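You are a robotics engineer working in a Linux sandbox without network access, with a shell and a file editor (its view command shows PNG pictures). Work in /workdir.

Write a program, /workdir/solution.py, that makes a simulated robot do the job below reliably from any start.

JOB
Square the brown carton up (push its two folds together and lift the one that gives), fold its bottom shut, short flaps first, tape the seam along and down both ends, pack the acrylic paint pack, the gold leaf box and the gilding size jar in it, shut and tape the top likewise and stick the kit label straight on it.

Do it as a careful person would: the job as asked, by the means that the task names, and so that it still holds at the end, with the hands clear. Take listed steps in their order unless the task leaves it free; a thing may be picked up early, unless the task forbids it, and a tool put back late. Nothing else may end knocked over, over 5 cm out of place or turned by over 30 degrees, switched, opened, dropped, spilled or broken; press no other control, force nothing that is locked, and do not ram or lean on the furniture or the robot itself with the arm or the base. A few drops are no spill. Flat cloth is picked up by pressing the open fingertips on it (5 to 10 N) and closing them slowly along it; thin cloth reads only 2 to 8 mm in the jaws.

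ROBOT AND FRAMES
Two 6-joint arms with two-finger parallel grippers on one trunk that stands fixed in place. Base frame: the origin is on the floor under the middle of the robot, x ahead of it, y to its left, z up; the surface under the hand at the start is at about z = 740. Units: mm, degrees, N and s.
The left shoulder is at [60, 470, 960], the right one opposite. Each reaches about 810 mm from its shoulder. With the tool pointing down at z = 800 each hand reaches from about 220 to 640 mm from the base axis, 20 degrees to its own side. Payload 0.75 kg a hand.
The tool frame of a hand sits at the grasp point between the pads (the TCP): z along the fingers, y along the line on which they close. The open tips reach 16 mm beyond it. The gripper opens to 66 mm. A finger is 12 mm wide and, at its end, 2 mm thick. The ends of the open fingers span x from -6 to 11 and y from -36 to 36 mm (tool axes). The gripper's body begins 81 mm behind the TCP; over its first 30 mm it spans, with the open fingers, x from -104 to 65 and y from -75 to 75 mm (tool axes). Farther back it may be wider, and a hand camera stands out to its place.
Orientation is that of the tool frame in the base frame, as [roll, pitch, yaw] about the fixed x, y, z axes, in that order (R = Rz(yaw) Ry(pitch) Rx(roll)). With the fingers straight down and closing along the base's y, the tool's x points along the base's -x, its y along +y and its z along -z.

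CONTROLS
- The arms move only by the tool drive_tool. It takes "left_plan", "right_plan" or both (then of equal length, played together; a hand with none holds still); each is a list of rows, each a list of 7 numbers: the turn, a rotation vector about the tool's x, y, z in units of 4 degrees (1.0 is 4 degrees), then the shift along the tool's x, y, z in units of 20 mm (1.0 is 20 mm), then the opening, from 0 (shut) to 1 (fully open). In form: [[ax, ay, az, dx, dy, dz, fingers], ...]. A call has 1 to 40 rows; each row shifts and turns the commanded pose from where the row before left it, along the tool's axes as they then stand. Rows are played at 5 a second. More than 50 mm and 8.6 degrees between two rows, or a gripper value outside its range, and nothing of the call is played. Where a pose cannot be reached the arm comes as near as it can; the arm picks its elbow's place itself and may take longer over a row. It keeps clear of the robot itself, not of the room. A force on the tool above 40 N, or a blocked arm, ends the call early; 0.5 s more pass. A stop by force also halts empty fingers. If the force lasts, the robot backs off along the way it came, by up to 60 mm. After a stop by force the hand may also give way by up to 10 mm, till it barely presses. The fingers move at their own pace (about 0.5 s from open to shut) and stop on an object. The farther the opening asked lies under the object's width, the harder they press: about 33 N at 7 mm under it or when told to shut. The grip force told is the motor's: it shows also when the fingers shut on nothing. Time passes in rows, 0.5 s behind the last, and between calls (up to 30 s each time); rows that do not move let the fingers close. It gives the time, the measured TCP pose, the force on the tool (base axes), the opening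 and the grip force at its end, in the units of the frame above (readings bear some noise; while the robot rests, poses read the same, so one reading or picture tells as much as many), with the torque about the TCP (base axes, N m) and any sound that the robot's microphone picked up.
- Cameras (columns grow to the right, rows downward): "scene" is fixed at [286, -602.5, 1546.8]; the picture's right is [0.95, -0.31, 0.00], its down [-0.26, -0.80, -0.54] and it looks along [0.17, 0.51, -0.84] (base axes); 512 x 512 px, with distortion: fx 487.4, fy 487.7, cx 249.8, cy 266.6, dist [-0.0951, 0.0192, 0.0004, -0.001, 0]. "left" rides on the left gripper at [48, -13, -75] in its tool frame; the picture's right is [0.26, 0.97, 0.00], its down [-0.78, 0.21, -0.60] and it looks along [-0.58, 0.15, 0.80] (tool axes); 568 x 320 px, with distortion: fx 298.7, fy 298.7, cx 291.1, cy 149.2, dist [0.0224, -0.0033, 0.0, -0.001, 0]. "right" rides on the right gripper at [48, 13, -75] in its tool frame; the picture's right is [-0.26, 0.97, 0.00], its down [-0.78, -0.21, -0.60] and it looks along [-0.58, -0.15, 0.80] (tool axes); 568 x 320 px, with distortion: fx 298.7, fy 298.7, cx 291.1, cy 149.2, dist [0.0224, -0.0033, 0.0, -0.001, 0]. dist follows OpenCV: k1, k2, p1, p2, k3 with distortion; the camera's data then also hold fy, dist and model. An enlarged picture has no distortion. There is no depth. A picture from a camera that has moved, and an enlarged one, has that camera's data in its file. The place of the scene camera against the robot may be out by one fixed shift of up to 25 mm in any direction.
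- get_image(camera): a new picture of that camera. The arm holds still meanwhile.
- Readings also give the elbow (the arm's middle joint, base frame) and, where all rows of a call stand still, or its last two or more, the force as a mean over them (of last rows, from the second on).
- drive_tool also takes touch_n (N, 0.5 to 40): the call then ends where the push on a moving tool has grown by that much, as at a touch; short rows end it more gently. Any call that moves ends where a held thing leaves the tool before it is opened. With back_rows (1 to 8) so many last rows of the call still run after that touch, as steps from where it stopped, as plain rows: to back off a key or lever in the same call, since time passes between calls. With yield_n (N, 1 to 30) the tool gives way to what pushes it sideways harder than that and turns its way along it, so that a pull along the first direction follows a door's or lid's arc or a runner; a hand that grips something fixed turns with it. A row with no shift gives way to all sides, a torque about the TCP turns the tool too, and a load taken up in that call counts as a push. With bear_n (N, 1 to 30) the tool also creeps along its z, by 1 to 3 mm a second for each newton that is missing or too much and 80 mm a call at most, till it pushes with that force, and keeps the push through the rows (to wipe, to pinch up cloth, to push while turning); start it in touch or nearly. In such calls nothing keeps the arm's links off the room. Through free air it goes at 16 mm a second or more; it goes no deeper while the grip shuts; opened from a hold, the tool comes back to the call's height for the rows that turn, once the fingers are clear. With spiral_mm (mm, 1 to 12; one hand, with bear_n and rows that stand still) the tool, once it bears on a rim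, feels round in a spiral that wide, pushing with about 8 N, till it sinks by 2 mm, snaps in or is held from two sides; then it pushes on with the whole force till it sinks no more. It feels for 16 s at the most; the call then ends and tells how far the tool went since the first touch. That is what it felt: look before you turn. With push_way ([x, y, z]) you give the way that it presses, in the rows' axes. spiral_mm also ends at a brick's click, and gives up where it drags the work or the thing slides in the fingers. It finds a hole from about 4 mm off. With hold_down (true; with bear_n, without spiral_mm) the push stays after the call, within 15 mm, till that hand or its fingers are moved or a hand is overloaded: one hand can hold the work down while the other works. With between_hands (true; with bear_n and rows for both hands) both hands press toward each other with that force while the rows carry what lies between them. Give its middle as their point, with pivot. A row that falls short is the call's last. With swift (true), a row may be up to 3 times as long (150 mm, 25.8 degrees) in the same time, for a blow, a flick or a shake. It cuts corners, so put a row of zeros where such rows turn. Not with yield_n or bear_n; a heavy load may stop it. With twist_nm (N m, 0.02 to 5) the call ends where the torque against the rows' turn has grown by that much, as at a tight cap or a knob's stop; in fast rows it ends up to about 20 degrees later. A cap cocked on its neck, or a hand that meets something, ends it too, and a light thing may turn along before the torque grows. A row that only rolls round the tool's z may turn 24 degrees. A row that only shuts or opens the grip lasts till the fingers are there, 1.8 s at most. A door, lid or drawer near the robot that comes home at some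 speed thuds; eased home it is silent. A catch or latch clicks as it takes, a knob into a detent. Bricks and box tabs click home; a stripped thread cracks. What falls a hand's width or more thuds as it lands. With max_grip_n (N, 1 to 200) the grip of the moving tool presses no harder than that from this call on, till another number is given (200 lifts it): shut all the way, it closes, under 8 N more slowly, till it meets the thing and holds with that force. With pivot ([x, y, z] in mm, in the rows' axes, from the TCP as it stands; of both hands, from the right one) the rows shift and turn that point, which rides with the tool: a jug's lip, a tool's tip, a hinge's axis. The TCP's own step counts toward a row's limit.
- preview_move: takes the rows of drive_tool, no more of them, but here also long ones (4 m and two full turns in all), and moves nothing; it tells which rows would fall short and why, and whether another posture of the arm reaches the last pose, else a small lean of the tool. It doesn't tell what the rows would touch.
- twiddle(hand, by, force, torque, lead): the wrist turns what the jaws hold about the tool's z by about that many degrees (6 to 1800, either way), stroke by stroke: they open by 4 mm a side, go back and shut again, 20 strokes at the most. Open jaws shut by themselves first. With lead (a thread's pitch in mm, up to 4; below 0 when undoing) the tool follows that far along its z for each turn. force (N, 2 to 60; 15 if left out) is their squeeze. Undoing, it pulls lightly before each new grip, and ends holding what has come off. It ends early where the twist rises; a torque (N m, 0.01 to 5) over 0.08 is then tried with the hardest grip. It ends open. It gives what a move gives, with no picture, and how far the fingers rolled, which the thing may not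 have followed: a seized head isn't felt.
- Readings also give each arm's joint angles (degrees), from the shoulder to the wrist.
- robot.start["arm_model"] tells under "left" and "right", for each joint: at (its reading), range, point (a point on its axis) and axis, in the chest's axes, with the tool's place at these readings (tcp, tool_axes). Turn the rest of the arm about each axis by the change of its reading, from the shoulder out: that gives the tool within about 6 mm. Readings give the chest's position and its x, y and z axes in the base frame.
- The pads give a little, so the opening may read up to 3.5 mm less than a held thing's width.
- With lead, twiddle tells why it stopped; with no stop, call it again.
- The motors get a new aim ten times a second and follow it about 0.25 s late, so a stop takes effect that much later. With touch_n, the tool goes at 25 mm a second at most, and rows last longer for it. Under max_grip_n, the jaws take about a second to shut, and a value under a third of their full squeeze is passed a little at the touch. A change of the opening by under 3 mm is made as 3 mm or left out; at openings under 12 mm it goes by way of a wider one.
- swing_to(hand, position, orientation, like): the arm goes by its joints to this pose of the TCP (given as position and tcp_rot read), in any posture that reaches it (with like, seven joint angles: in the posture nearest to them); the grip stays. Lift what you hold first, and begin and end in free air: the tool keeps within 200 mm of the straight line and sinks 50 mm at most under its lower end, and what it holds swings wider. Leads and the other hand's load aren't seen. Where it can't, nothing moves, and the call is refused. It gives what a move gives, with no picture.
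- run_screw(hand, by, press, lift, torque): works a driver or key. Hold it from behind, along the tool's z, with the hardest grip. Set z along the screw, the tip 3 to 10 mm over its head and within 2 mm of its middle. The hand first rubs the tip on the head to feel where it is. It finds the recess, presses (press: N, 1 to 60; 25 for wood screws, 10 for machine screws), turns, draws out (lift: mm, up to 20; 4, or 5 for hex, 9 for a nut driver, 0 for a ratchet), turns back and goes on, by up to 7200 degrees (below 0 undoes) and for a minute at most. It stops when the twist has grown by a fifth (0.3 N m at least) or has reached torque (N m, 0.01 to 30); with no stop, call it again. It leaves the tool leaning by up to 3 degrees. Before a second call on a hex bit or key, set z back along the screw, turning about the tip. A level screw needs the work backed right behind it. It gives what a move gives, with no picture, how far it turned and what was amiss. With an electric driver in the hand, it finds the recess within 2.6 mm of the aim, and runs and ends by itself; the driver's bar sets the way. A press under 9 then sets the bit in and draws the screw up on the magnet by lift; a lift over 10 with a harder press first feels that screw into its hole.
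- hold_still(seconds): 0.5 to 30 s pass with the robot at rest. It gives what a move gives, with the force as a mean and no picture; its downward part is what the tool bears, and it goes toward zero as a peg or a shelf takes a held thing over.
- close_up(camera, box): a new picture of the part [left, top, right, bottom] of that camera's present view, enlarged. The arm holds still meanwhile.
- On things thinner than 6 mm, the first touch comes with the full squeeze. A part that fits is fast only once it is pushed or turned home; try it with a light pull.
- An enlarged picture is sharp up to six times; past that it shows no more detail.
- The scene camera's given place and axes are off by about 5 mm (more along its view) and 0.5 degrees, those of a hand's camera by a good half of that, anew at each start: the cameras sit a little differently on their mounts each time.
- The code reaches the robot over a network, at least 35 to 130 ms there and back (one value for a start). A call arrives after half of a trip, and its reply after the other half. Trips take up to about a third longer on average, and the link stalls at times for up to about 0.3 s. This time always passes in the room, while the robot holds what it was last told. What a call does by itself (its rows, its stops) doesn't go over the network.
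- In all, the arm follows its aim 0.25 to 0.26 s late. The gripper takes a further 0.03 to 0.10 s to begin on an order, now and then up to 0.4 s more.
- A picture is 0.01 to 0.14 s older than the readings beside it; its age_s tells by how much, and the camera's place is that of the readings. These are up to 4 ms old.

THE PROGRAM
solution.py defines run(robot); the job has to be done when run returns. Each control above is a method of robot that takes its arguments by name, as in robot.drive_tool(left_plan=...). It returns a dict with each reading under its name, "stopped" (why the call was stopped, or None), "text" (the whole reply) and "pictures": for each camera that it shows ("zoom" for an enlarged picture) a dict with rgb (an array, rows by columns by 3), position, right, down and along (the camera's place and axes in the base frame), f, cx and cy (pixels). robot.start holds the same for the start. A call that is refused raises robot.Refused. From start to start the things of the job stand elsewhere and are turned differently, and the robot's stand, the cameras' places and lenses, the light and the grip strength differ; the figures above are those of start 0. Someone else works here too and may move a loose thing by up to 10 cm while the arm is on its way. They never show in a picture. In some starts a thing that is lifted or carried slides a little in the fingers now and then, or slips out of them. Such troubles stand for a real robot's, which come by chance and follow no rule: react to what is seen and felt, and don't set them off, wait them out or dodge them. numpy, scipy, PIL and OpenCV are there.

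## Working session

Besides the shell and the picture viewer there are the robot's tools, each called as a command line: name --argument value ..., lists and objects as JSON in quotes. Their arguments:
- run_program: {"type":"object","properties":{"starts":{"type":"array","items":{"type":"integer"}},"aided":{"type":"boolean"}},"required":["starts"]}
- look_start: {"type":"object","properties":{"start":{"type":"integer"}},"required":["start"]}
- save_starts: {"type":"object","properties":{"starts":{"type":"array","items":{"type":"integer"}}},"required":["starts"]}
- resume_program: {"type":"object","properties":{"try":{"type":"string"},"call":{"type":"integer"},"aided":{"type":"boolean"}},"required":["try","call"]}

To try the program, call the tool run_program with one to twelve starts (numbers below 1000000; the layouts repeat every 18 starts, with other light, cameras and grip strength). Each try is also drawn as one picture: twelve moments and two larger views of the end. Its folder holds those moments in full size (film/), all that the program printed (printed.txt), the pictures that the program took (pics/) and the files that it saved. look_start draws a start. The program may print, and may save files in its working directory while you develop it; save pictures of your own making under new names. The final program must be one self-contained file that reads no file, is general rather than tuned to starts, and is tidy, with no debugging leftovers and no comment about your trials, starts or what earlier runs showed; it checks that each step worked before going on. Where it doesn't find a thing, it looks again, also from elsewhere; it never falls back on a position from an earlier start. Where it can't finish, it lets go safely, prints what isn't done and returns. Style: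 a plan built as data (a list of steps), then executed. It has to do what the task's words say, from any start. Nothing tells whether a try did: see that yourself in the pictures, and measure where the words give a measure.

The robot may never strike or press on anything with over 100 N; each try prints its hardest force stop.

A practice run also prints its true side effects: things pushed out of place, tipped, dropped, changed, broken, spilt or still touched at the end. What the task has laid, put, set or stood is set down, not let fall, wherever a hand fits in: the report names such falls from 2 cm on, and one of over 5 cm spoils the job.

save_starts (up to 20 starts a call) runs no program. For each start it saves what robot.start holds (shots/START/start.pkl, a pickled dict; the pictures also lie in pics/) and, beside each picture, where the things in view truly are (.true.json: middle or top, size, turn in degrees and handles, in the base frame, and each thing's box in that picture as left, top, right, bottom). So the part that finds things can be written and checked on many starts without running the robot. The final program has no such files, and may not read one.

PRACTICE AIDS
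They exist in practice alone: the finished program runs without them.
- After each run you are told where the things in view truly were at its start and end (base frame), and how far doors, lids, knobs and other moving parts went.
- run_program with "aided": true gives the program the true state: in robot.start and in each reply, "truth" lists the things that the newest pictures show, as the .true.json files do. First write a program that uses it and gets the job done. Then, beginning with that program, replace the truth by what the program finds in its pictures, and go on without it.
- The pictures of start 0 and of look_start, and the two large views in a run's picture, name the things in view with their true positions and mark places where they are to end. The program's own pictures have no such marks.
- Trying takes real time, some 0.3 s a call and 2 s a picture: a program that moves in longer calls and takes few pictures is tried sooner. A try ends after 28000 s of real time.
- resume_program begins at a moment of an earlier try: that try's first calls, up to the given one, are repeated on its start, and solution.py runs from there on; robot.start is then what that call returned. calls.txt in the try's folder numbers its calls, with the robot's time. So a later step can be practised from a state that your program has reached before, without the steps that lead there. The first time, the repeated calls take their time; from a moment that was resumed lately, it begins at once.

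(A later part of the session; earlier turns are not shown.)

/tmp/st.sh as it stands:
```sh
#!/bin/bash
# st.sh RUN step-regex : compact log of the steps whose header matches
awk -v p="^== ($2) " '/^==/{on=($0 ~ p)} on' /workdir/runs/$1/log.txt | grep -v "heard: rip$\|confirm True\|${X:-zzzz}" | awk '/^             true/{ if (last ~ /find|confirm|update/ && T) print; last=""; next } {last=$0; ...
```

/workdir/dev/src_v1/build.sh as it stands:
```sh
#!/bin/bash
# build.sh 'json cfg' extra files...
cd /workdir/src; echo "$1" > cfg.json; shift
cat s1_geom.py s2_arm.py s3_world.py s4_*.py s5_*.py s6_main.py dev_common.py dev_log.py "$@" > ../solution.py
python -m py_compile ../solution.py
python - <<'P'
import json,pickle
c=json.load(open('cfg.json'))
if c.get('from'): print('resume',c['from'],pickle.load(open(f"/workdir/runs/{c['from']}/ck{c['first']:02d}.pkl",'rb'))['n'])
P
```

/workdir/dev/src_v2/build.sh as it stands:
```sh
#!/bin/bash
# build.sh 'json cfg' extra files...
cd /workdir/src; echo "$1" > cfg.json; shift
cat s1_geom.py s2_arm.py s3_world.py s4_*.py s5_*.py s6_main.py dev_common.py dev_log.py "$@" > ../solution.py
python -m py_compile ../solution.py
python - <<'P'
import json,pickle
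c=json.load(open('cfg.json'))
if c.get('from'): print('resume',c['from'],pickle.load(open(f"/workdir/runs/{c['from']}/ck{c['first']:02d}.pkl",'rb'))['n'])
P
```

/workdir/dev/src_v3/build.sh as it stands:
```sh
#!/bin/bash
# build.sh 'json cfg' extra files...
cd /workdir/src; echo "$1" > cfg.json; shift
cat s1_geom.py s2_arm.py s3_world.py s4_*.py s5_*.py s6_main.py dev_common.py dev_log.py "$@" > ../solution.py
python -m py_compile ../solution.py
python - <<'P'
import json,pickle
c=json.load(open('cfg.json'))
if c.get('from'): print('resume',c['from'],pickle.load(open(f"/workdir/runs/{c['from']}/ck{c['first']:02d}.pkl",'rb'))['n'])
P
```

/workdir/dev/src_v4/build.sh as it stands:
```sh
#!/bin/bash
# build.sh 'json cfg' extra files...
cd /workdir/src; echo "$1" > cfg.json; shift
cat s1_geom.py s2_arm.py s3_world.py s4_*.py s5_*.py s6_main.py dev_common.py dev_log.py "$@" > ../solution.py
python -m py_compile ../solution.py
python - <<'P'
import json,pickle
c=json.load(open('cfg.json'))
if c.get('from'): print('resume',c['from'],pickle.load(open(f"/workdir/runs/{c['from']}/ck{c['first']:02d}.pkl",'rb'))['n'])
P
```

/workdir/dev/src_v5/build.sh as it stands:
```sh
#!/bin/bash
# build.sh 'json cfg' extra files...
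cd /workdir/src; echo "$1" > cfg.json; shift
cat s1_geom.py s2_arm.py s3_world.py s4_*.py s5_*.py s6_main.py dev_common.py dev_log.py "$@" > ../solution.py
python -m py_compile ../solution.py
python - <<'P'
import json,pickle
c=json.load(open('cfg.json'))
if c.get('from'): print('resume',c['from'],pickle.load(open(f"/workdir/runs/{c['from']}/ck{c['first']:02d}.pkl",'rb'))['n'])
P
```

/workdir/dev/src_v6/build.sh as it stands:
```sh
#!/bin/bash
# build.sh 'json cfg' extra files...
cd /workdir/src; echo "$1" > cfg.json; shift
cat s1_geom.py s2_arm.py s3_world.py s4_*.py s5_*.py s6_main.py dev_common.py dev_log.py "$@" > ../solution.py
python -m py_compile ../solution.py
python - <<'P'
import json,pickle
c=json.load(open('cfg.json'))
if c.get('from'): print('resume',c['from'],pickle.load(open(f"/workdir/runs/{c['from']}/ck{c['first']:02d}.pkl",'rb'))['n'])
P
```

```bash
cd /workdir; sed -n 1,487p src/s2_arm.py
```

```text
# ---------------------------------------------------------------------------- the arms

TIP, PADS = 16.0, 14.0                          # fingertips beyond the TCP, and beyond the pads' middle
JAWS = 66.0
ELBOW, FOREARM, HAND = vec(59.55, 0, 300), 300.0, 199.8 + TIP
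JOINT_LOW, JOINT_HIGH = vec(-175, -104, 2, -175, -105, -175), vec(175, 70, 178, 175, 126, 175)
JOINT_AXIS = (2, 1, 1, 2, 1, 2)
JOINT_SWEEP = vec(9, 9, 7, 3.5, 3.5, 2)         # mm that the arm moves for a degree
SAG = vec(0, .145, .125, .5, .35, 0)            # degrees per N m of the arm's own weight
GIVE = vec(.66, .115, .126, .4, .7, 2.7)        # degrees per N m of load
FRICTION = vec(.18, .65, .4, .12, .12, .25)     # degrees by which a joint trails
MASSES = ((1, .79, (41.7, 0, 210)), (2, .32, (0, 0, 105)), (3, .41, (0, 0, -45)),
          (4, .12, (0, 0, 45)), (5, .85, (-12, 0, 105 - HAND)))

UPPER_ARM_BALLS = np.array([(0, 0, z, 48) for z in range(0, 300, 55)] + [(45, 0, 300, 62)], float)
FOREARM_BALLS = np.array([(0, 0, z, 38) for z in range(50, 280, 45)] + [(0, 0, 300, 45)], float)
PALM_BALLS = np.array(
    [(x, y, -100, 16) for x in (-16, 16) for y in np.linspace(-61, 61, 7)]
    + [(50, y, -94, 17) for y in (-12, 12)]
    + [(x, y, z, 19) for x, z in ((-86, -116), (-64, -128), (-42, -136)) for y in (-6, 6)]
    + [(0, 0, z, 42) for z in (-140, -175)], float)
FINGER_BALLS = np.array(
    [(x, 2, -2, 3) for x in (-4, 6)] + [(x, 5, -16, 5) for x in (-7, 8)]
    + [(x, 9, -33, 7) for x in (-11, 11)] + [(x, 12, -50, 9) for x in (-14, 0, 14)]
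    + [(x, 16, -72, 12) for x in (-16, 0, 16)], float)


@dataclass
class Load:
    """What a hand holds, in the hand's frame."""
    balls: np.ndarray = field(default_factory=lambda: np.zeros((0, 4)))
    weight: float = 0.0
    centre: np.ndarray = field(default_factory=NOWHERE.copy)
    contact: np.ndarray = field(default_factory=NOWHERE.copy)    # where pushes act


class Arm:
    """Kinematics of one arm, and the orders that bring its soft joints to where they are wanted.

    A row is six true joint angles, the opening of the jaws and the force to push with.
    """

    def __init__(self, name):
        self.name = name
        self.side = 1 if name == "left" else -1
        self.shoulder = vec(60, 470 * self.side, 960)
        self.sense = vec(-self.side, 1, 1, -self.side, 1, -self.side)
        self.offsets = np.zeros(6)      # true joint angles less those read
        self.read = np.zeros(6)
        self.width = JAWS
        self.row = np.zeros(10)         # the row last aimed at
        self.ordered = np.zeros(6)      # the joint angles last ordered for it
        self.trail = np.zeros(6)        # which way each joint went last
        self.trim = np.zeros(6)
        self.load = Load()

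    @property
    def joints(self):
        return self.read + self.offsets

    @property
    def pose(self):
        return self.hand(self.joints)

    @property
    def target(self):
        return self.hand(self.row[:6])

    @property
    def miss(self):
        """From where the hand is to where it is aimed."""
        return origin(self.target) - origin(self.pose)

    @property
    def push(self):
        return self.row[7:]

    @property
    def is_free(self):
        return not self.push.any() and not self.load.weight

    def links(self, joints):
        """The frame behind each joint; the last is the hand's."""
        steps = (shift(*self.shoulder), shift(), shift(*ELBOW), shift(z=FOREARM), shift(),
                 shift(z=HAND))
        frames, frame = [], np.eye(4)
        for i, step in enumerate(steps):
            frame = frame @ step @ spin(JOINT_AXIS[i], self.sense[i] * joints[..., i])
            frames.append(frame)
        return np.stack(frames, -3)

    def hand(self, joints):
        return self.links(joints)[..., 5, :, :]

    def axes(self, links):
        return np.stack([self.sense[i] * links[..., i, :3, a]
                         for i, a in enumerate(JOINT_AXIS)], -2)

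    def solve(self, poses):
        """Joint angles for the poses, wrist bent forward and wrist flipped; NaN out of reach."""
        reach = origin(poses) - HAND * poses[..., :3, 2] - self.shoulder
        span, upper = np.linalg.norm(reach, axis=-1), np.linalg.norm(ELBOW)
        crank = np.degrees(math.atan2(ELBOW[0], ELBOW[2]))
        with np.errstate(invalid="ignore"):
            bend = np.arccos((span ** 2 - upper ** 2 - FOREARM ** 2) / (2 * upper * FOREARM))
            rise = np.arccos((upper ** 2 + span ** 2 - FOREARM ** 2) / (2 * upper * span))
        waist = azimuth(reach.T)
        lean = np.degrees(np.arccos(reach[..., 2] / span) - rise) - crank
        elbow = np.degrees(bend) + crank
        wrist = np.swapaxes(rot_z(waist) @ rot_y(lean + elbow), -1, -2) @ poses
        joints = self.sense * np.stack([
            waist, lean, elbow, azimuth(wrist[..., :2, 2].T),
            np.degrees(np.arccos(np.clip(wrist[..., 2, 2], -1, 1))),
            azimuth((wrist[..., 2, :2] * (-1, 1)).T)], -1)
        return np.stack([joints, wrap(joints * (1, 1, 1, 1, -1, 1) + (0, 0, 0, 180, 0, 180))])

    def follow(self, poses, start):
        """Joint angles along a row of poses, each nearest to the one before."""
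        path = []
        for pair in np.swapaxes(self.solve(poses), 0, 1):
            steps = wrap(pair - start)
            start = start + steps[np.argmin(np.abs(steps).sum(1))]
            path.append(start)

    def balls(self, joints, grip, load=None):
        """The arm as balls: upper arm first, then forearm and palm, then fingers, then the load."""
        links = self.links(joints)
        parts = [place_balls(links[..., link, :, :], balls) for link, balls in
                 ((1, UPPER_ARM_BALLS), (2, FOREARM_BALLS), (5, PALM_BALLS))]
        opened = shift() + np.multiply.outer(grip * JAWS / 2, shift(y=1) - shift())
        parts += [place_balls(links[..., 5, :, :] @ np.diag([1, side, 1, 1]) @ opened, FINGER_BALLS)
                  for side in (1, -1)]
        parts.append(place_balls(links[..., 5, :, :], (load or self.load).balls))
        return np.concatenate(parts, -2)

    def body(self, load=None):
        return self.balls(self.joints, self.width / JAWS, load)

    def torques(self, links, point, force):
        arms = (point[..., None, :] - origin(links)) / 1000
        return (np.cross(self.axes(links), arms) * force[..., None, :]).sum(-1)

    def orders_for(self, rows):
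        """Joint angles to order for the rows, allowing for weight, friction, load and push."""
        joints, links = rows[:, :6], self.links(rows[:, :6])
        trails = []
        for step in np.diff(joints, axis=0, prepend=self.row[None, :6]):
            self.trail = np.clip(self.trail + step / .15, -1, 1)
            trails.append(self.trail)
        self.row = rows[-1].copy()

        def torques(link, point, force):
            return self.torques(links, place(links[:, link], [point])[:, 0], force)

        weight = sum(torques(link, point, 9.81 * mass * Z) * (np.arange(6) <= link)
                     for link, mass, point in MASSES)
        load = (torques(5, self.load.contact, rows[:, 7:])
                + torques(5, self.load.centre, self.load.weight * Z))
        return joints - self.offsets + SAG * weight + GIVE * load + FRICTION * trails + self.trim

    def take_reading(self, reply):
        self.width = reply[self.name + "_gripper_width"]
        self.read = np.delete(reply[self.name + "_joint angles"], 2)
        pose = shift(*reply[self.name + "_position"])
        pose[:3, :3] = Rotation.from_euler(
            "xyz", reply[self.name + "_tcp_rot"], degrees=True).as_matrix()
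        finer = self.follow((pose @ shift(z=TIP))[None], self.read)[0]
        if np.abs(finer - self.read).max() < .3:
            self.read = finer

    def start_afresh(self):
        """Take the place where the arm stands as its aim."""
        self.row = np.r_[self.joints, self.row[6], NOWHERE]
        self.ordered = self.read.copy()
        self.trim = np.zeros(6)


# ---------------------------------------------------------------------------- tracks and routes

FIRST_FOREARM_BALL = len(UPPER_ARM_BALLS)
FIRST_FINGER_BALL = FIRST_FOREARM_BALL + len(FOREARM_BALLS) + len(PALM_BALLS)
AMPLE = 12.0            # degrees or mm to spare that count as plenty
ROUTE_GAP, IN_THE_WAY = 22.0, 13.0
AT_A_PINCH = -2.0       # the least to spare for a move that has to follow on one already made
BENT = 11.0             # least bend of the wrist at which it follows rows well


class Key(NamedTuple):
    """A pose for a hand to go to, with its opening and push there and the speed on the way."""
    pose: np.ndarray
    grip: float
    push: np.ndarray = NOWHERE
    pace: float = 20.0      # mm a row
    rows: int = 1           # rows at the least


class Leg(NamedTuple):
    name: str
    arm: Arm
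    stretches: list         # for each key, the rows from the key before up to it

    def reversed(self):
        return self._replace(stretches=[rows[::-1] for rows in self.stretches[::-1]])


class Track:
    """A hand's way through named legs of keys, solved for the joints.

    `spare` is the least that the way keeps from joint limits and from obstacles.
    """

    def __init__(self, arm, legs, room, start=None, load=None):
        self.arm, self.load, self.spans = arm, load or Load(), {}
        last = next(iter(legs.values()))[0]
        if start is not None:
            last = Key(arm.hand(start[:6]), start[6], start[7:])
        poses, extras = [last.pose], [np.r_[last.grip, last.push]]
        for name, keys in legs.items():
            self.spans[name] = []
            for key in keys:
                step = invert(last.pose) @ key.pose
                count = math.ceil(max(key.rows, np.linalg.norm(origin(step)) / key.pace,
                                      np.linalg.norm(turn_of(step)) / 5))
                shares = np.arange(1, count + 1) / count
                self.spans[name].append(slice(len(poses) - 1, len(poses) + count))
                poses.extend(blend(last.pose, key.pose, shares))
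                extras.extend(extras[-1] + np.outer(shares, np.r_[key.grip, key.push] - extras[-1]))
                last = key
        self.rows, self.spare = None, -math.inf
        poses = np.array(poses)
        both = arm.solve(poses)
        if np.isnan(both).any():
            return
        paths = [arm.follow(poses, first) for first in (both[:, 0] if start is None else [start[:6]])]
        path = max(paths, key=lambda p: min(joint_spare(p), AMPLE) - np.abs(p[:, 3]).mean() / 90)
        self.rows, self.spare = np.hstack([path, extras]), min(joint_spare(path), AMPLE)
        if self.spare > AT_A_PINCH:
            self.spare = min(self.spare, leeway(room.gaps(self.balls()).min()))

    def balls(self):
        return self.arm.balls(self.rows[:, :6], self.rows[:, 6], self.load)

    def shifted(self, offset):
        """The same track, a little to one side; what keeps its shape is the way of the load's contact."""
        links = self.arm.links(self.rows[:, :6])
        spot, axes = place(links[:, 5], [self.load.contact]), self.arm.axes(links)
        slopes = np.concatenate([np.radians(np.cross(axes, spot - origin(links))), axes], -1)
        track = copy(self)
        track.rows = self.rows.copy()
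        track.rows[:, :6] += np.linalg.solve(slopes @ np.swapaxes(slopes, 1, 2) + np.eye(6) / 50,
                                             slopes[..., :3] @ offset[:, None])[..., 0]
        return track

    def __getitem__(self, name):
        return Leg(name, self.arm, [self.rows[span] for span in self.spans[name]])


def joint_spare(path):
    """Degrees to spare to joint limits, to the stretched elbow and to a straight or whirling wrist."""
    whirl = np.abs(np.diff(path, axis=0)).max(initial=0)
    return min((path - JOINT_LOW).min() - 3, (JOINT_HIGH - path).min() - 3,
               path[:, 2].min() - 22, np.abs(path[:, 4]).min() - 5, 35 - whirl)


def leeway(gap):
    """What a gap leaves to spare. The balls are roomy, so a slight overlap will do at a pinch."""
    return max(gap - 3, (gap + 4) / 8) if gap > -4 else gap + 4


def best_of(options, spare=lambda option: option.spare, patience=20):
    """The first option with plenty to spare, else the one with most. Once a fair one is found, only
    so many more are tried."""
    best, most = None, -math.inf
    for option in options:
        value = spare(option)
        if best is None or value > most + min(.5, abs(most) / 10):
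            best, most = option, value
        patience -= most > 4.5
        if most >= AMPLE - .5 or patience < 0:
            break
    return best


def first_fair(options, spare=lambda option: option.spare):
    """The first option with a fair amount to spare, else the one with most."""
    return best_of(options, lambda option: min(3 * spare(option), AMPLE))


def resample(rows, count):
    """`count` rows evenly along the given ones, less the first."""
    at = np.linspace(0, len(rows) - 1, count + 1)[1:]
    return np.column_stack([np.interp(at, np.arange(len(rows)), column) for column in rows.T])


def sweep(joints):
    return np.linalg.norm(joints * JOINT_SWEEP, axis=-1)


def find_route(arm, goal, free_gap):
    """Waypoints in joint space from the arm's aim to the goal; `free_gap` rates joint angles."""
    ends = np.array([arm.row[:6], goal])
    end_gaps = np.minimum(free_gap(ends), ROUTE_GAP)

    def is_free(a, b):
        line = np.linspace(a, b, 2 + int(sweep(b - a) / 20))
        needed = (end_gaps[:, None] - 3 + sweep(line - ends[:, None]) / 10).min(0)
        return (free_gap(line) >= np.minimum(needed, ROUTE_GAP)).all()

    def usable(nodes):
        nodes = [n for n in nodes if joint_spare(n[None]) > 0]
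        return [n for n in nodes if free_gap(n[None])[0] > ROUTE_GAP]

    nodes = list(ends) + usable(
        arm.follow((shift(z=up) @ arm.hand(end) @ back(away))[None], end)[0]
        for end in ends for up, away in ((0, 60), (60, 0), (60, 60), (140, 0), (140, 90), (240, 40)))
    verdicts, dice = {}, np.random.default_rng(0)
    for _ in range(8):
        costs = sweep(np.array(nodes)[:, None] - np.array(nodes)) + 100
        while True:
            for (i, j), free in verdicts.items():
                if not free:
                    costs[i, j] = costs[j, i] = 0
            _, before = dijkstra(costs, indices=1, return_predecessors=True)
            if before[0] < 0:
                break
            way = [0]
            while way[-1] != 1:
                way.append(before[way[-1]])
            for edge in zip(way, way[1:]):
                if edge not in verdicts:
                    verdicts[edge] = is_free(nodes[edge[0]], nodes[edge[1]])
                if not verdicts[edge]:
                    break
            else:
                return [nodes[i] for i in way]
        shares = np.clip(dice.uniform(-.5, 1.5, (16, 6)), 0, 1)
        extra = ends[0] + shares * (ends[1] - ends[0]) + dice.normal(0, 15, (16, 6))
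        extra[:, 1:3] = dice.uniform((-55, 50), (15, 125), (16, 2))
        nodes += usable(extra)
    raise NoWay(f"the {arm.name} arm finds no free way")


# ---------------------------------------------------------------------------- driving

class Rig:
    """Both arms of the robot, driven in true joint angles."""

    def __init__(self, robot):
        self.robot = robot
        self.left, self.right = self.arms = Arm("left"), Arm("right")
        self.note(robot.start)
        for arm in self.arms:
            arm.row[6] = min(arm.width / JAWS, 1)
            arm.start_afresh()

    def other(self, arm):
        return self.right if arm is self.left else self.left

    def note(self, reply):
        for arm in self.arms:
            if arm.name + "_position" in reply:
                arm.take_reading(reply)
        return reply

    def call(self, control, **arguments):
        try:
            return self.note(getattr(self.robot, control)(**arguments))
        except self.robot.Refused as refusal:
            raise Refusal(f"{control} was refused: {refusal}") from None

    def wait(self, seconds):
        self.call("hold_still", seconds=seconds)

    def drive(self, rows, **options):
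        """Play rows, given as {arm: rows}; steps too long for the robot are divided."""
        orders = {}
        for arm, own in rows.items():
            first = np.r_[arm.ordered, arm.row[6]]
            orders[arm] = np.vstack([first, np.c_[arm.orders_for(own), own[:, 6]]])
            arm.ordered = orders[arm][-1, :6]
        sizes = [np.abs(tool_steps(arm, own)) for arm, own in orders.items()]
        parts = np.ceil(np.max([np.maximum(np.linalg.norm(s[:, :3], axis=1) / 2,
                                           np.linalg.norm(s[:, 3:], axis=1) / 2.3)
                                for s in sizes], 0) + 1e-9).astype(int)
        plans = {}
        for arm, own in orders.items():
            own = np.vstack([own[:1]] + [resample(own[i:i + 2], n) for i, n in enumerate(parts)])
            plans[arm.name + "_plan"] = np.c_[tool_steps(arm, own), own[1:, 6].clip(0, 1)].tolist()
        for i in range(0, parts.sum(), 40):
            reply = self.call("drive_tool", **{k: p[i:i + 40] for k, p in plans.items()}, **options)
            check_stop(reply, rows)

    def play(self, *legs, **options):
        """Drive the arms through their legs, key by key in step with each other."""
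        rows = {leg.arm: [] for leg in legs}
        for stretches in zip(*(leg.stretches for leg in legs)):
            count = max(map(len, stretches)) - 1
            for leg, stretch in zip(legs, stretches):
                rows[leg.arm].extend(resample(stretch, count))
        self.drive({arm: np.array(own) for arm, own in rows.items()}, **options)

    def settle(self, *arms, within=1.0):
        """Trim the orders till the hands stand at their aims, apart from the way they push."""
        for _ in range(4):
            errors = {}
            for arm in arms:
                miss, push = arm.miss, arm.push
                held_off = push * (miss @ push) / (push @ push + 1e-9)
                if np.linalg.norm(miss - held_off) > within:
                    wanted = arm.follow((shift(*-held_off) @ arm.target)[None], arm.row[:6])[0]
                    errors[arm] = np.clip(np.nan_to_num(wanted - arm.joints), -3, 3)
            if not errors:
                return
            for arm, error in errors.items():
                arm.trim = arm.trim + error
                arm.trail = np.clip(arm.trail + error / .15, -1, 1)
            self.drive({arm: arm.row[None] for arm in errors})

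    def swing(self, arm, joints):
        """Go to joint angles near by as an absolute order, which also sets the wrist's posture."""
        row, ordered = arm.row, arm.orders_for(np.r_[joints, arm.row[6], NOWHERE][None])[0]
        pose = arm.hand(ordered) @ back(TIP)
        angles = Rotation.from_matrix(pose[:3, :3]).as_euler("xyz", degrees=True)
        try:
            reply = self.call("swing_to", hand=arm.name, position=origin(pose).tolist(),
                              orientation=angles.tolist(), like=np.insert(ordered, 2, 0).tolist())
        except Refusal:
            arm.row = row
            raise
        arm.ordered = ordered
        check_stop(reply, [arm])

    def travel(self, arm, goal, room, grip=None):
        """Bring an arm to joint angles on a way that is clear of the room and the other arm."""
        grip = arm.row[6] if grip is None else grip
        other, widest = self.other(arm).body(), max(grip, arm.width / JAWS)

        def free_gap(joints):
            balls = arm.balls(joints, widest)
            return np.minimum(room.gaps(balls, strict=True), ball_gaps(balls, other) - 10)

        arm.trim = np.zeros(6)
        for index, stretch in enumerate(split_route(find_route(arm, goal, free_gap))):
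            if index:
                with suppress(Refusal):
                    self.swing(arm, stretch[0])
            path = np.vstack([eased(a, b) for a, b in zip([arm.row[:6]] + stretch[1:], stretch[1:])])
            grips = np.linspace(arm.row[6], grip, len(path) + 1)[1:]
            self.drive({arm: np.c_[path, grips, np.zeros((len(path), 3))]})
            if sweep(arm.joints - stretch[-1]) > 40:
                self.swing(arm, stretch[-1])


def check_stop(reply, arms):
    if reply["stopped"]:
        for arm in arms:
            arm.start_afresh()
        raise Trouble(f"a move was stopped: {reply['stopped']}")


def split_route(route):
    """Rows get stuck where the wrist is straight, so leave gaps there for swings."""
    stretches = [[route[0]]]
    for a, b in zip(route, route[1:]):
        if a[4] * b[4] < 0:
            shares = np.clip((a[4] - np.sign(a[4]) * vec(BENT, -BENT)) / (a[4] - b[4]), 0, 1)
            stretches[-1].append(a + shares[0] * (b - a))
            stretches.append([a + shares[1] * (b - a)])
        stretches[-1].append(b)
    return stretches


def eased(a, b):
    """Joint angles from one set to the other, starting and ending slowly."""
    count = 2 + int(max(sweep(b - a) / 32, np.abs(b - a)[3:].sum() / 8))
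    shares = np.arange(1, count + 1) / count
    return a + np.outer(shares - sin(360 * shares) / 12, b - a)


def tool_steps(arm, orders):
    """The robot's rows, less the opening, that lead from each set of joint angles to the next."""
    poses = arm.hand(orders[:, :6]) @ back(TIP)
    steps = invert(poses[:-1]) @ poses[1:]
    return np.c_[turn_of(steps) / 4, origin(steps) / 20]
```

```bash
cd /workdir; T=1 W=170 /tmp/st.sh 098_start96 '19' | head -60;  T=1 W=170 /tmp/st.sh 098_start107 '19' | grep -v " away " | head -50
```

```text
== 19 tape the top (call 672, t 1352)
 673 confirm False [146/192 d0.8 n1 p3] tape gun [484.3 -455.6] 18 err [-0.1 0.8] 0.3
 676 find None [146/186 d0.8 n6 p3] tape gun [484.3 -455.7] 17 err [-0.1 0.7] 0.3
 692 lift r [458 -482 855] e[-2.6 -0.1 -4] r0.6 F[0 0 -9] w21.8
 699 seat r [358 -316 989] e[0.6 -1.4 -3.5] r0.9 F[-6 -4 -6] w21.8
 700 round r [482 -306 974] e[0.6 -2.1 -2.5] r0.6 F[-8 -3 -5] w21.8
 704 update None [22/23 d1.7 n1 p2] up [367.8 -154.8 792.2] az 124.2 tilt 0 sh 90 fl [90 90 90 90] [90 90 90 90]
 true up [367.2 -153.8 792.2] az 123.7 tilt 0 sh 90 fl [90 90 90 90] [90 90 90 90]
 706 in_hand [69/146 p3] [1.1 -0.8 1.8 -1.8 -0.6 0.9] nominal [-138 3 -38] seen [-133 2 -39] true slant -84 roller [-137 2 -41]
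 heard: rip, rip, rip
 711 start r [394 -174 1034] e[4.4 -3.6 3.6] r0.6 F[-2 -5 1] w21.8
 712 away l [333 -108 898] e[2.4 2.6 -3.7] r0.6 F[0 0 -6] w64.4
 719 press l [383 -74 851] e[0.9 -1.2 -0.6] r0.5 F[-2 1 15] w0.0
 719 update None [76/90 d1.0 n2 p2] up [368.8 -153.4 792.2] az 123.4 tilt 0 sh 92 fl [90 90 90 90] [90 90 90 90]
 true up [367 -153.3 792.2] az 123.5 tilt 0 sh 90 fl [90 90 90 90] [90 90 90 90]
 721 in_hand [71/111 p3] [2.7 -0.5 -2 -0.1 -3.1 1.4] nominal [-11 0 16] seen [-8 -7 17] true slant -95 roller [-11 -4 13]
 heard: rip, rip, rip, rip
 heard: rip, rip
 heard: snap
 727 finish r [284 -6 987] e[1.8 -0.8 3.7] r0.6 F[-2 15 -4] w22.8
 736 down r [461 -482 762] e[0.4 -0 1.6] r0.3 F[-5 2 2] w21.8
 739 find None [117/133 d0.8 n10 p2] up [366.6 -153.1 792.2] az 123.7 tilt 0 sh 90 fl [45 90 90 90] [90 90 90 90]
 true up [367.2 -153.4 792.2] az 123.8 tilt 0 sh 90 fl [90 90 90 90] [90 90 90 90]
!! Setback at 'tape the top': it has not worked
 true up [365.8 -157.7 792.1] az 123.4 tilt 0 sh 90 fl [90 90 90 90] [0 0 0 0]
 743 away r [461 -484 900] e[0.2 -2 0.6] r0.8 F[-1 0 -5] w44.2
 744 away l [403 -28 928] e[1.9 0.3 -1.2] r0.5 F[12 -12 -1] w11.9
 744 find None [118/132 d0.8 n9 p2] up [366.7 -153.1 792.2] az 124.0 tilt 0 sh 90 fl [90 90 90 90] [90 90 90 90]
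 true up [367 -153.5 792.1] az 123.6 tilt 0 sh 90 fl [90 90 90 90] [0 0 0 0]
 746 find None [98/98 d0.9 n1 p2] up [366.7 -153 792.2] az 124.0 tilt 0 sh 90 fl [90 90 90 90] [90 90 90 90]
 true up [367 -153.5 792.1] az 123.6 tilt 0 sh 90 fl [90 90 90 90] [0 0 0 0]
 748 find None [98/98 d0.9 n1 p2] up [366.8 -153.1 792.2] az 124.0 tilt 0 sh 90 fl [90 90 90 90] [90 90 90 90]
 true up [367 -153.5 792.1] az 123.6 tilt 0 sh 90 fl [90 90 90 90] [0 0 0 0]
 750 find None [98/98 d0.9 n1 p2] up [366.8 -153.1 792.2] az 124.0 tilt 0 sh 90 fl [90 90 90 90] [90 90 90 90]
 true up [367 -153.5 792.1] az 123.6 tilt 0 sh 90 fl [90 90 90 90] [0 0 0 0]
 752 tape_shows True (2 calls)
 754 tape_shows True (2 calls)
== 19 tape the top (call 759, t 1649)
 760 confirm False [144/187 d0.7 n1 p3] tape gun [463 -485.4] 7 err [-0.1 0.3] -0.4
 763 find None [211/263 d0.6 n12 p2] tape gun [463 -485.4] 6 err [-0.2 0.3] -0.8
 784 lift r [433 -509 856] e[-1.7 -2 -3.4] r0.5 F[-1 -1 -9] w21.8
 791 seat r [365 -320 987] e[0.5 -2.7 -5.4] r0.8 F[-8 -5 -8] w21.8
 792 round r [486 -307 972] e[-1.4 -2.8 -4.1] r0.7 F[-8 -3 -5] w21.8
 796 update None [95/125 d0.9 n6 p2] up [370.9 -156.8 792.2] az 124.9 tilt 0 sh 93 fl [90 90 90 90] [90 90 90 90]
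 true up [371 -158.7 792.2] az 124.7 tilt 0 sh 92 fl [87 90 85 90] [90 90 90 90]
 798 in_hand [101/182 p3] [4.6 0.1 1.5 -0.3 -0.7 -1.6] nominal [-139 -0 -35] seen [-142 1 -40] true slant -84 roller [-138 -5 -39]
 heard: rip, rip, rip, rip
 803 start r [391 -166 1037] e[1.4 -0.7 2.1] r0.5 F[-4 -6 2] w21.8
 811 press l [387 -75 852] e[2.4 -0.4 0.3] r0.9 F[8 -7 14] w0.0
 811 update None [70/78 d1.1 n2 p2] up [369.7 -155.9 792.2] az 124.3 tilt 0 sh 93 fl [90 90 90 90] [90 90 90 90]
 true up [370.7 -157.4 792.2] az 124.7 tilt 0 sh 92 fl [89 90 89 90] [90 90 90 90]
 813 in_hand [54/98 p3] [3.7 1 2.3 0.3 -1.1 0.2] nominal [0 -3 20] seen [1 -6 16] true slant -94 roller [-1 -6 14]
 heard: rip, rip, rip, rip, rip
 heard: rip, snap
 819 finish r [283 -6 992] e[0.5 -0.8 3.6] r0.8 F[-1 12 -4] w22.0
 825 down r [437 -507 762] e[1.6 -0.7 1.8] r0.8 F[-5 0 4] w21.8
 828 find None [69/69 d1.0 n10 p2] up [369.5 -155.9 792.2] az 124.1 tilt 0 sh 93 fl [-30 90 90 90] [90 90 90 90]
 true up [370.7 -157.6 792.2] az 124.8 tilt 0 sh 92 fl [89 90 89 0] [90 90 90 90]
!! Setback at 'tape the top': it has not worked
 true up [373 -158.9 792.3] az 124.7 tilt 0 sh 92 fl [89 90 89 0] [90 0 0 0]
 833 find None [82/84 d0.9 n9 p2] up [370.1 -155.9 792.2] az 124.5 tilt 0 sh 93 fl [90 90 90 90] [90 90 90 90]
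 true up [370.7 -157.6 792.3] az 124.8 tilt 0 sh 92 fl [89 90 89 0] [90 0 0 0]
 835 find None [81/82 d0.9 n1 p2] up [370 -155.7 792.2] az 124.5 tilt 0 sh 93 fl [90 90 90 90] [90 90 90 90]
 true up [370.7 -157.6 792.3] az 124.8 tilt 0 sh 92 fl [89 90 89 0] [90 0 0 0]
 837 find None [83/83 d0.9 n1 p2] up [370 -155.7 792.2] az 124.5 tilt 0 sh 93 fl [90 90 90 90] [90 90 90 90]
 true up [370.7 -157.6 792.3] az 124.8 tilt 0 sh 92 fl [89 90 89 0] [90 0 0 0]
 839 find None [82/82 d0.9 n1 p2] up [369.9 -155.6 792.2] az 124.5 tilt 0 sh 93 fl [90 90 90 90] [90 90 90 90]
 true up [370.7 -157.6 792.3] az 124.8 tilt 0 sh 92 fl [89 90 89 0] [90 0 0 0]
 841 tape_shows True (2 calls)
 843 tape_shows True (2 calls)
```

```bash
cd /workdir; T=1 W=190 /tmp/st.sh 098_start100 '9|10|11' | grep -v " away " | head -64;  T=1 W=190 /tmp/st.sh 098_start106 '9|10' | grep -v " away " | head -40
```

```text
== 9 lay it on its side (call 344, t 707)
 360 take l [294 -49 894] e[-2.3 -0 -0.2] r0.7 F[-6 9 3] w47.9 | r [422 -228 895] e[-2.1 3.2 0.6] r0.5 F[9 -2 -5] w46.9
 361 move l [377 9 845] e[-6.1 -2.4 2.7] r0.9 F[-6 9 7] w48.2 | r [383 -208 847] e[0.3 3 4.2] r0.7 F[-4 -5 8] w46.2
 363 find None [150/156 d0.8 n2 p3] ly [354.5 -101.6 818.5] x [-1.1 100 0] z [100 1.1 0] sh 88 fl [90 1]
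 true ly [354.3 -101.9 818.4] x [0.6 -100 0.1] z [100 0.6 -0.1] sh 88 fl [90 1]
== 10 stand it top up (call 373, t 753)
 391 take l [326 9 842] e[0.8 0.2 -0.6] r0.4 F[-1 9 2] w47.2 | r [328 -211 844] e[0.7 2.1 1.7] r0.3 F[-4 -9 2] w47.5
 393 move l [359 89 824] e[0.4 -1.6 4.1] r0.8 F[-4 8 7] w46.9 | r [360 -128 827] e[0.9 2.7 6.6] r1.0 F[-3 -8 7] w47.9
 395 find None [153/181 d1.3 n42 p3] ly [343.4 -20.9 818.5] x [-1.5 100 -0] z [100 1.5 0] sh 88 fl [4 90]
 true ly [416 -20.5 818.4] x [-0.2 -100 -0] z [100 -0.2 -0] sh 88 fl [90 1]
!! Setback at 'stand it top up': it has not worked
 true ly [416.4 -18.1 818.4] x [-0.3 -100 -0] z [100 -0.3 -0] sh 88 fl [90 1]
 410 find None [241/313 d1.1 n8 p3] ly [344 -21.3 818.5] x [-0.8 100 -0] z [100 0.8 0] sh 88 fl [6 90]
 true ly [416.1 -20.5 818.4] x [-0.3 -100 -0] z [100 -0.3 -0] sh 88 fl [90 1]
 418 find None [259/326 d1.0 n6 p3] ly [344 -21.1 818.4] x [-1 100 -0] z [100 1 0] sh 86 fl [4 90]
 true ly [416.1 -20.5 818.4] x [-0.3 -100 -0] z [100 -0.3 -0] sh 88 fl [90 1]
== 10 stand it top up (call 421, t 850)
 438 take l [311 85 843] e[-3.7 -4.1 0.3] r0.6 F[-4 5 5] w47.2 | r [314 -128 841] e[-3 4.6 -1] r0.8 F[-2 -4 3] w47.9
 439 move l [349 114 893] e[-10.4 -7.3 -1.3] r1.5 F[-4 1 4] w46.9 | r [351 -86 930] e[-8 15.2 35.1] r5.2 F[-6 0 30] w48.2
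 STOP stopped in row 1 (right hand): the force on the tool passed its limit at 40 N (the readings are from after the stop); the commanded pose is now the measured one
!! Setback at 'stand it top up': a move was stopped: stopped in row 1 (right hand): the force on the tool passed its limit at 40 N (the readings are from after the stop); the commanded pose 
 true up [315.7 -35.8 792.3] az 96.6 tilt 0 sh 92 fl [-1 1 1 34] [90 0 90 90]
 443 find None [174/219 d1.6 n18 p3] up [322.3 -30.1 866.5] az 98.4 tilt 0 sh 93 fl [90 90 90 90] [3 -1 -2 -4]
 true up [319.7 -38.4 792.3] az 98.7 tilt 0 sh 92 fl [-1 1 1 29] [90 90 90 90]
== 9 lay it on its side (call 453, t 922)
 458 confirm False [40/49 d2.4 n1 p3] up [322.3 -30.1 866.5] az 98.4 tilt 0 sh 93 fl [90 90 90 90] [3 -1 -2 -4]
 true up [319.7 -38.4 792.3] az 98.7 tilt 0 sh 92 fl [-1 1 1 29] [90 90 90 90]
 461 find None [93/133 d1.8 n33 p3] up [321.8 -36.1 866.5] az 97.8 tilt 0 sh 89 fl [90 90 90 90] [3 -0 -2 -4]
 true up [319.7 -38.4 792.3] az 98.7 tilt 0 sh 92 fl [-1 1 1 29] [90 90 90 90]
 487 take l [281 68 895] e[-2.3 -3 0.6] r0.6 F[-3 4 4] w46.9 | r [306 -143 893] e[-6.9 6.8 -1.2] r1.5 F[-4 -1 3] w46.5
 STOP stopped in row 35 (left hand): the force on the tool passed its limit at 40 N (the readings are from after the stop); the commanded pose is now the measured one
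 488 move l [406 -4 962] e[0 0 0] r0.0 F[5 -3 -4] w46.9 | r [401 -200 893] e[0 0 0] r0.0 F[5 1 -7] w46.5
!! Setback at 'lay it on its side': a move was stopped: stopped in row 35 (left hand): the force on the tool passed its limit at 40 N (the readings are from after the stop); the commanded po
 true up [333.3 -61.4 792.2] az 91.6 tilt 0 sh 92 fl [-1 13 1 29] [0 0 0 0]
 491 find None [141/178 d1.9 n33 p3] ly [290.1 -66 818.5] x [-1.3 100 0] z [-100 -1.3 -0] sh 90 fl [90 3]
 true up [333.6 -65.2 792.4] az 91.1 tilt 0 sh 92 fl [-1 10 1 29] [90 90 90 90]
 501 find None [178/226 d0.7 n49 p3] up [333.5 -65.3 792.2] az 90.7 tilt 0 sh 92 fl [-2 -3 2 90] [90 90 90 90]
 true up [333.6 -65.2 792.4] az 91.1 tilt 0 sh 92 fl [-1 10 1 29] [90 90 90 90]
== 10 stand it top up (call 509, t 1058)
 527 take l [333 45 821] e[0.4 -0.9 0.7] r0.6 F[-4 10 6] w48.8 | r [333 -174 822] e[-1.6 2.2 1.9] r0.2 F[-1 -8 5] w48.8
 528 move l [336 90 821] e[0.9 -0.8 1] r0.7 F[-4 8 5] w48.8 | r [330 -127 822] e[-5.2 4 1.6] r0.9 F[-4 -8 7] w48.8
 530 find None [143/152 d0.9 n14 p3] up [336.4 -19 792.2] az 88.9 tilt 0 sh 92 fl [1 11 2 90] [90 90 90 90]
 true up [335 -19.5 792.4] az 89.0 tilt 0 sh 92 fl [-1 10 1 28] [90 90 90 90]
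== 11 spread the long flaps (call 542, t 1138)
 557 spread l [217 -20 869] e[4.5 0.2 1.1] r0.2 F[5 -1 8] w0.0 | r [454 -11 875] e[-6.7 7.5 6.5] r1.2 F[-12 -7 5] w0.0
 559 find None [179/200 d0.7 n34 p3] up [335.1 -16.6 792.2] az 90.5 tilt 0 sh 91 fl [-33 10 44 90] [90 90 90 90]
 true up [334.7 -16.4 792.5] az 90.5 tilt 0 sh 92 fl [-33 10 -36 28] [90 90 90 90]
!! Setback at 'spread the long flaps': it has not worked
 true up [335 -14 792.5] az 90.5 tilt 0 sh 92 fl [-33 10 -36 28] [90 90 90 90]
 570 find None [200/228 d0.7 n10 p3] up [335.7 -16.7 792.2] az 90.4 tilt 0 sh 91 fl [-33 10 42 90] [90 90 90 90]
 true up [334.7 -16.4 792.5] az 90.5 tilt 0 sh 92 fl [-33 10 -36 28] [90 90 90 90]
 573 find None [187/227 d0.7 n14 p3] up [335.4 -16.3 792.2] az 90.6 tilt 0 sh 91 fl [-33 10 38 90] [90 90 90 90]
 true up [334.7 -16.4 792.5] az 90.5 tilt 0 sh 92 fl [-33 10 -36 28] [90 90 90 90]
 576 find None [182/222 d0.7 n14 p3] up [335 -16.1 792.2] az 90.9 tilt 0 sh 92 fl [-33 11 36 90] [90 90 90 90]
 true up [334.7 -16.4 792.5] az 90.5 tilt 0 sh 92 fl [-33 10 -36 28] [90 90 90 90]
== 11 spread the long flaps (call 579, t 1204)
 581 confirm False [118/155 d1.0 n1 p3] up [336.2 -16.2 792.2] az 90.2 tilt 0 sh 92 fl [-33 10 36 90] [90 90 90 90]
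 true up [334.7 -16.4 792.5] az 90.5 tilt 0 sh 92 fl [-33 10 -36 28] [90 90 90 90]
 584 find None [196/245 d0.8 n28 p3] up [335.1 -15.8 792.2] az 90.6 tilt 0 sh 93 fl [-34 11 38 90] [90 90 90 90]
 true up [334.7 -16.4 792.5] az 90.5 tilt 0 sh 92 fl [-33 10 -36 28] [90 90 90 90]
 607 spread l [209 -21 869] e[-2 -0.4 1.3] r0.6 F[2 -1 8] w0.0 | r [464 -13 869] e[5.3 -2.3 1] r0.4 F[-12 -9 4] w0.0
 609 find None [135/149 d0.8 n16 p3] up [338 -14.4 792.2] az 91.2 tilt 0 sh 92 fl [-39 11 -32 30] [90 90 90 90]
 true up [336.8 -14.9 792.3] az 91.5 tilt 0 sh 92 fl [-39 10 -39 28] [90 90 90 90]
== 9 lay it on its side (call 331, t 698)
 346 take l [298 -69 895] e[0.4 -0.3 0.5] r0.4 F[-5 8 3] w48.1 | r [434 -243 894] e[-0 2 -0.8] r0.4 F[11 -3 -4] w46.6
 347 move l [383 11 846] e[-0.1 0 3.1] r0.6 F[-5 11 7] w48.1 | r [382 -208 844] e[-0.5 2.5 1] r0.7 F[-4 -7 8] w45.9
 349 find None [182/199 d0.6 n3 p3] ly [355.4 -100.5 818.5] x [-0.1 100 -0] z [100 0.1 0] sh 89 fl [90 1]
 true ly [355.2 -99.9 818.5] x [0.5 -100 0.4] z [100 0.5 0.1] sh 88 fl [90 0]
== 10 stand it top up (call 359, t 743)
 373 take l [326 9 844] e[-1 -2 1.3] r0.2 F[-3 8 5] w47.0 | r [326 -210 842] e[-1.3 1.7 -0.7] r0.3 F[-2 -7 4] w47.4
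 375 move l [337 92 825] e[1.5 -1.4 4.3] r1.0 F[-4 7 6] w47.0 | r [382 -121 826] e[0.5 2.3 5.8] r0.8 F[-4 -7 8] w47.4
 377 find None [166/211 d1.0 n38 p3] ly [346.8 -16.1 818.5] x [-19.1 98.2 0] z [98.2 19.1 0] sh 89 fl [3 90]
 true ly [418.6 -1.5 818.5] x [21 -97.8 0.2] z [97.8 21 -0] sh 88 fl [90 1]
!! Setback at 'stand it top up': it has not worked
 true ly [423.8 -0.6 818.5] x [21.4 -97.7 0.1] z [97.7 21.4 -0] sh 88 fl [90 1]
 392 find None [199/242 d1.1 n2 p3] ly [347 -16.1 818.5] x [-19.4 98.1 0] z [98.1 19.4 0] sh 89 fl [3 90]
 true ly [418.7 -1.5 818.5] x [21 -97.8 0.1] z [97.8 21 -0] sh 88 fl [90 1]
 395 find None [206/245 d1.3 n2 p3] ly [347.1 -18.2 818.5] x [-20.2 97.9 0] z [97.9 20.2 0] sh 88 fl [3 90]
 true ly [418.7 -1.5 818.5] x [21 -97.8 0.1] z [97.8 21 -0] sh 88 fl [90 1]
== 10 stand it top up (call 398, t 844)
 414 take l [295 82 843] e[-2.1 -3.1 1] r0.3 F[-5 5 5] w47.0 | r [336 -126 845] e[-5.9 6.3 2.6] r0.9 F[-3 -3 0] w47.4
 415 move l [349 112 896] e[-10.2 -9.2 1.3] r1.7 F[-6 2 5] w47.0 | r [348 -84 929] e[-10.9 16.9 34.3] r5.0 F[-8 -3 30] w48.1
 419 find None [174/220 d0.9 n21 p3] up [312 -80.9 866.5] az 107.2 tilt 0 sh 92 fl [90 90 90 90] [1 -0 1 1]
 true up [309.1 -80 792.3] az 107.2 tilt 0 sh 92 fl [-1 1 0 33] [90 90 90 90]
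!! Setback at 'stand it top up': it has not worked
 true up [314.6 -79.5 792.3] az 107.5 tilt 0 sh 92 fl [-1 1 0 33] [90 90 90 0]
 430 find None [174/222 d0.8 n15 p3] up [311.7 -81.1 866.5] az 107.3 tilt 0 sh 92 fl [90 90 90 90] [1 -0 1 2]
 true up [309.1 -80 792.3] az 107.2 tilt 0 sh 92 fl [-1 1 0 33] [90 90 90 0]
== 9 lay it on its side (call 433, t 918)
 445 confirm False [23/40 d5.5 n1 p3] up [311.5 -81.3 866.5] az 107.2 tilt 0 sh 91 fl [90 90 90 90] [1 -0 1 2]
 true up [309.1 -80 792.3] az 107.2 tilt 0 sh 92 fl [-1 1 0 33] [0 90 90 0]
 449 find None [155/188 d1.3 n17 p3] up [311.5 -81.4 866.5] az 107.3 tilt 0 sh 92 fl [90 90 90 90] [1 -0 1 1]
 true up [309.1 -80 792.3] az 107.2 tilt 0 sh 92 fl [-1 1 0 33] [90 90 90 90]
 472 take l [255 14 897] e[-1 -3 2.6] r0.6 F[-2 7 2] w48.8 | r [314 -186 894] e[-7.6 8.2 -0.2] r1.1 F[4 1 -1] w48.8
 473 move l [394 -1 847] e[-14.5 -11.7 4.4] r2.2 F[-4 4 6] w48.8 | r [399 -200 843] e[-8.8 11.3 0.1] r1.4 F[-6 0 6] w48.8
 476 find None [171/203 d1.1 n24 p3] up [309.9 -82.6 792.2] az 106.6 tilt 0 sh 93 fl [-2 2 2 90] [90 90 90 90]
 true up [309.4 -81.8 792.3] az 107.4 tilt 0 sh 92 fl [-1 1 0 33] [90 90 90 90]
 486 find None [165/209 d1.1 n6 p3] up [310 -82.4 792.2] az 106.9 tilt 0 sh 93 fl [-1 3 2 90] [90 90 90 90]
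 true up [309.4 -81.8 792.3] az 107.4 tilt 0 sh 92 fl [-1 1 0 33] [90 90 90 0]
== 10 stand it top up (call 489, t 1037)
!! Setback at 'stand it top up': no room or reach to turn the carton
 true up [314.9 -81.3 792.3] az 107.6 tilt 0 sh 92 fl [-1 1 0 33] [90 90 90 0]
 492 find None [248/267 d1.0 n1 p3] up [309.5 -82.8 792.2] az 106.9 tilt 0 sh 92 fl [-2 2 2 90] [90 90 90 90]
```

```bash
cd /workdir/src; ./build.sh '{"rec":1,"from":"098_start100","first":10,"upto":11,"setbacks":0,"snap":["move","take","leave"],"split":["move"],"chunk":1,"mute":["near"],"q":1}'
```

```text
resume 098_start100 373
```

resume_program --try "098_start100" --call 373 --aided true

```text
start 100: the program ran to its end; ended at 850 s after 56 calls; force stops 0; side effects: none; picture: runs/099_start100/film.png
truly, at the start (base frame, mm): acrylic paint pack middle [420.0, 303.0, 754.0], turned -58.0 degrees; brown carton inside top [463.0, -51.0, 818.0], turned -128.0 degrees; gold leaf box middle [338.0, 129.0, 756.0], turned 168.0 degrees; gilding size jar middle [313.0, 271.0, 760.0], turned -34.0 degrees; kit label middle [565.0, 180.0, 815.0], turned -90.0 degrees; brown carton back bottom flap middle [335.0, -141.0, 751.0], turned to 0.0 degrees (shut 90.0, open 0.0); brown carton right bottom flap middle [320.0, -168.0, 744.0], turned to -0.0 degrees (shut 90.0, open 0.0); brown carton front bottom flap middle [428.0, -24.0, 742.0], turned to 0.0 degrees (shut 90.0, open 0.0); brown carton back wall middle [405.0, -196.0, 751.0], turned to 178.0 degrees (shut 90.0, open 0.0); brown carton left bottom flap middle [450.0, -2.0, 748.0], turned to 0.0 degrees (shut 90.0, open 0.0); brown carton right wall middle [387.0, -220.0, 744.0], turned to 2.0 degrees (shut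 90.0, open 0.0); brown carton left wall middle [517.0, -55.0, 748.0], turned to 2.0 degrees (shut 90.0, open 0.0); brown carton back top flap middle [475.0, -251.0, 751.0], turned to 0.0 degrees (shut 90.0, open 0.0); brown carton right top flap middle [453.0, -273.0, 744.0], turned to -0.0 degrees (shut 90.0, open 0.0); brown carton front top flap middle [568.0, -134.0, 742.0], turned to 0.0 degrees (shut 90.0, open 0.0); brown carton left top flap middle [583.0, -108.0, 748.0], turned to 0.0 degrees (shut 90.0, open 0.0)
truly, at the end (base frame, mm): brown carton middle [417.0, -17.0, 895.0], turned -91.0 degrees; acrylic paint pack middle [420.0, 303.0, 754.0], turned -58.0 degrees; gold leaf box middle [334.0, 455.0, 756.0], turned 178.0 degrees; gilding size jar middle [313.0, 271.0, 760.0], turned -34.0 degrees; kit label middle [565.0, 180.0, 815.0], turned -90.0 degrees; brown carton front top flap middle [328.0, -16.0, 895.0], turned to 0.3 degrees (shut 90.0, open 0.0); brown carton left top flap middle [333.0, 87.0, 818.0], turned to 0.6 degrees (shut 90.0, open 0.0); brown carton left wall middle [418.0, 86.0, 818.0], turned to 87.5 degrees (shut 90.0, open 0.0); brown carton front bottom flap middle [467.0, -18.0, 857.0], turned to 90.2 degrees (shut 90.0, open 0.0); brown carton right top flap middle [331.0, -126.0, 819.0], turned to 0.3 degrees (shut 90.0, open 0.0); brown carton right wall middle [416.0, -127.0, 818.0], turned to 87.5 degrees (shut 90.0, open 0.0); brown carton right bottom flap middle [463.0, -89.0, 817.0], turned to 89.9 degrees (shut 90.0, open 0.0); brown carton back bottom flap middle [467.0, -24.0, 780.0], turned to 90.2 degrees (shut 90.0, open 0.0); brown carton back top flap middle [328.0, -23.0, 743.0], turned to 1.2 degrees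 (shut 90.0, open 0.0); brown carton back wall middle [417.0, -24.0, 742.0], turned to 92.5 degrees (shut 90.0, open 0.0); label feeder middle [591.0, 180.0, 777.0], turned -90.0 degrees
truly, parts that move: brown carton back bottom flap turns from 90 (shut) to 0 (open) degrees: 0 at the start, 0 to 90.3 on the way, 90.2 at the end; brown carton right bottom flap turns from 90 (shut) to 0 (open) degrees: -0 at the start, -0 to 125.1 on the way, 89.9 at the end; brown carton front bottom flap turns from 90 (shut) to 0 (open) degrees: 0 at the start, -0.1 to 90.3 on the way, 90.2 at the end; brown carton back wall turns from 90 (shut) to 0 (open) degrees: 178 at the start, 47.3 to 178 on the way, 92.5 at the end; brown carton left bottom flap turns from 90 (shut) to 0 (open) degrees: 0 at the start, 0 to 117.1 on the way, 89.9 at the end; brown carton right wall turns from 90 (shut) to 0 (open) degrees: 2 at the start, 2 to 132.7 on the way, 87.5 at the end; brown carton left wall turns from 90 (shut) to 0 (open) degrees: 2 at the start, 2 to 132.7 on the way, 87.5 at the end; brown carton back top flap turns from 90 (shut) to 0 (open) degrees: 0 at the start, -0.9 to 3.5 on the way, 1.2 at the end
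Setback at 'stand it top up': it has not worked
```

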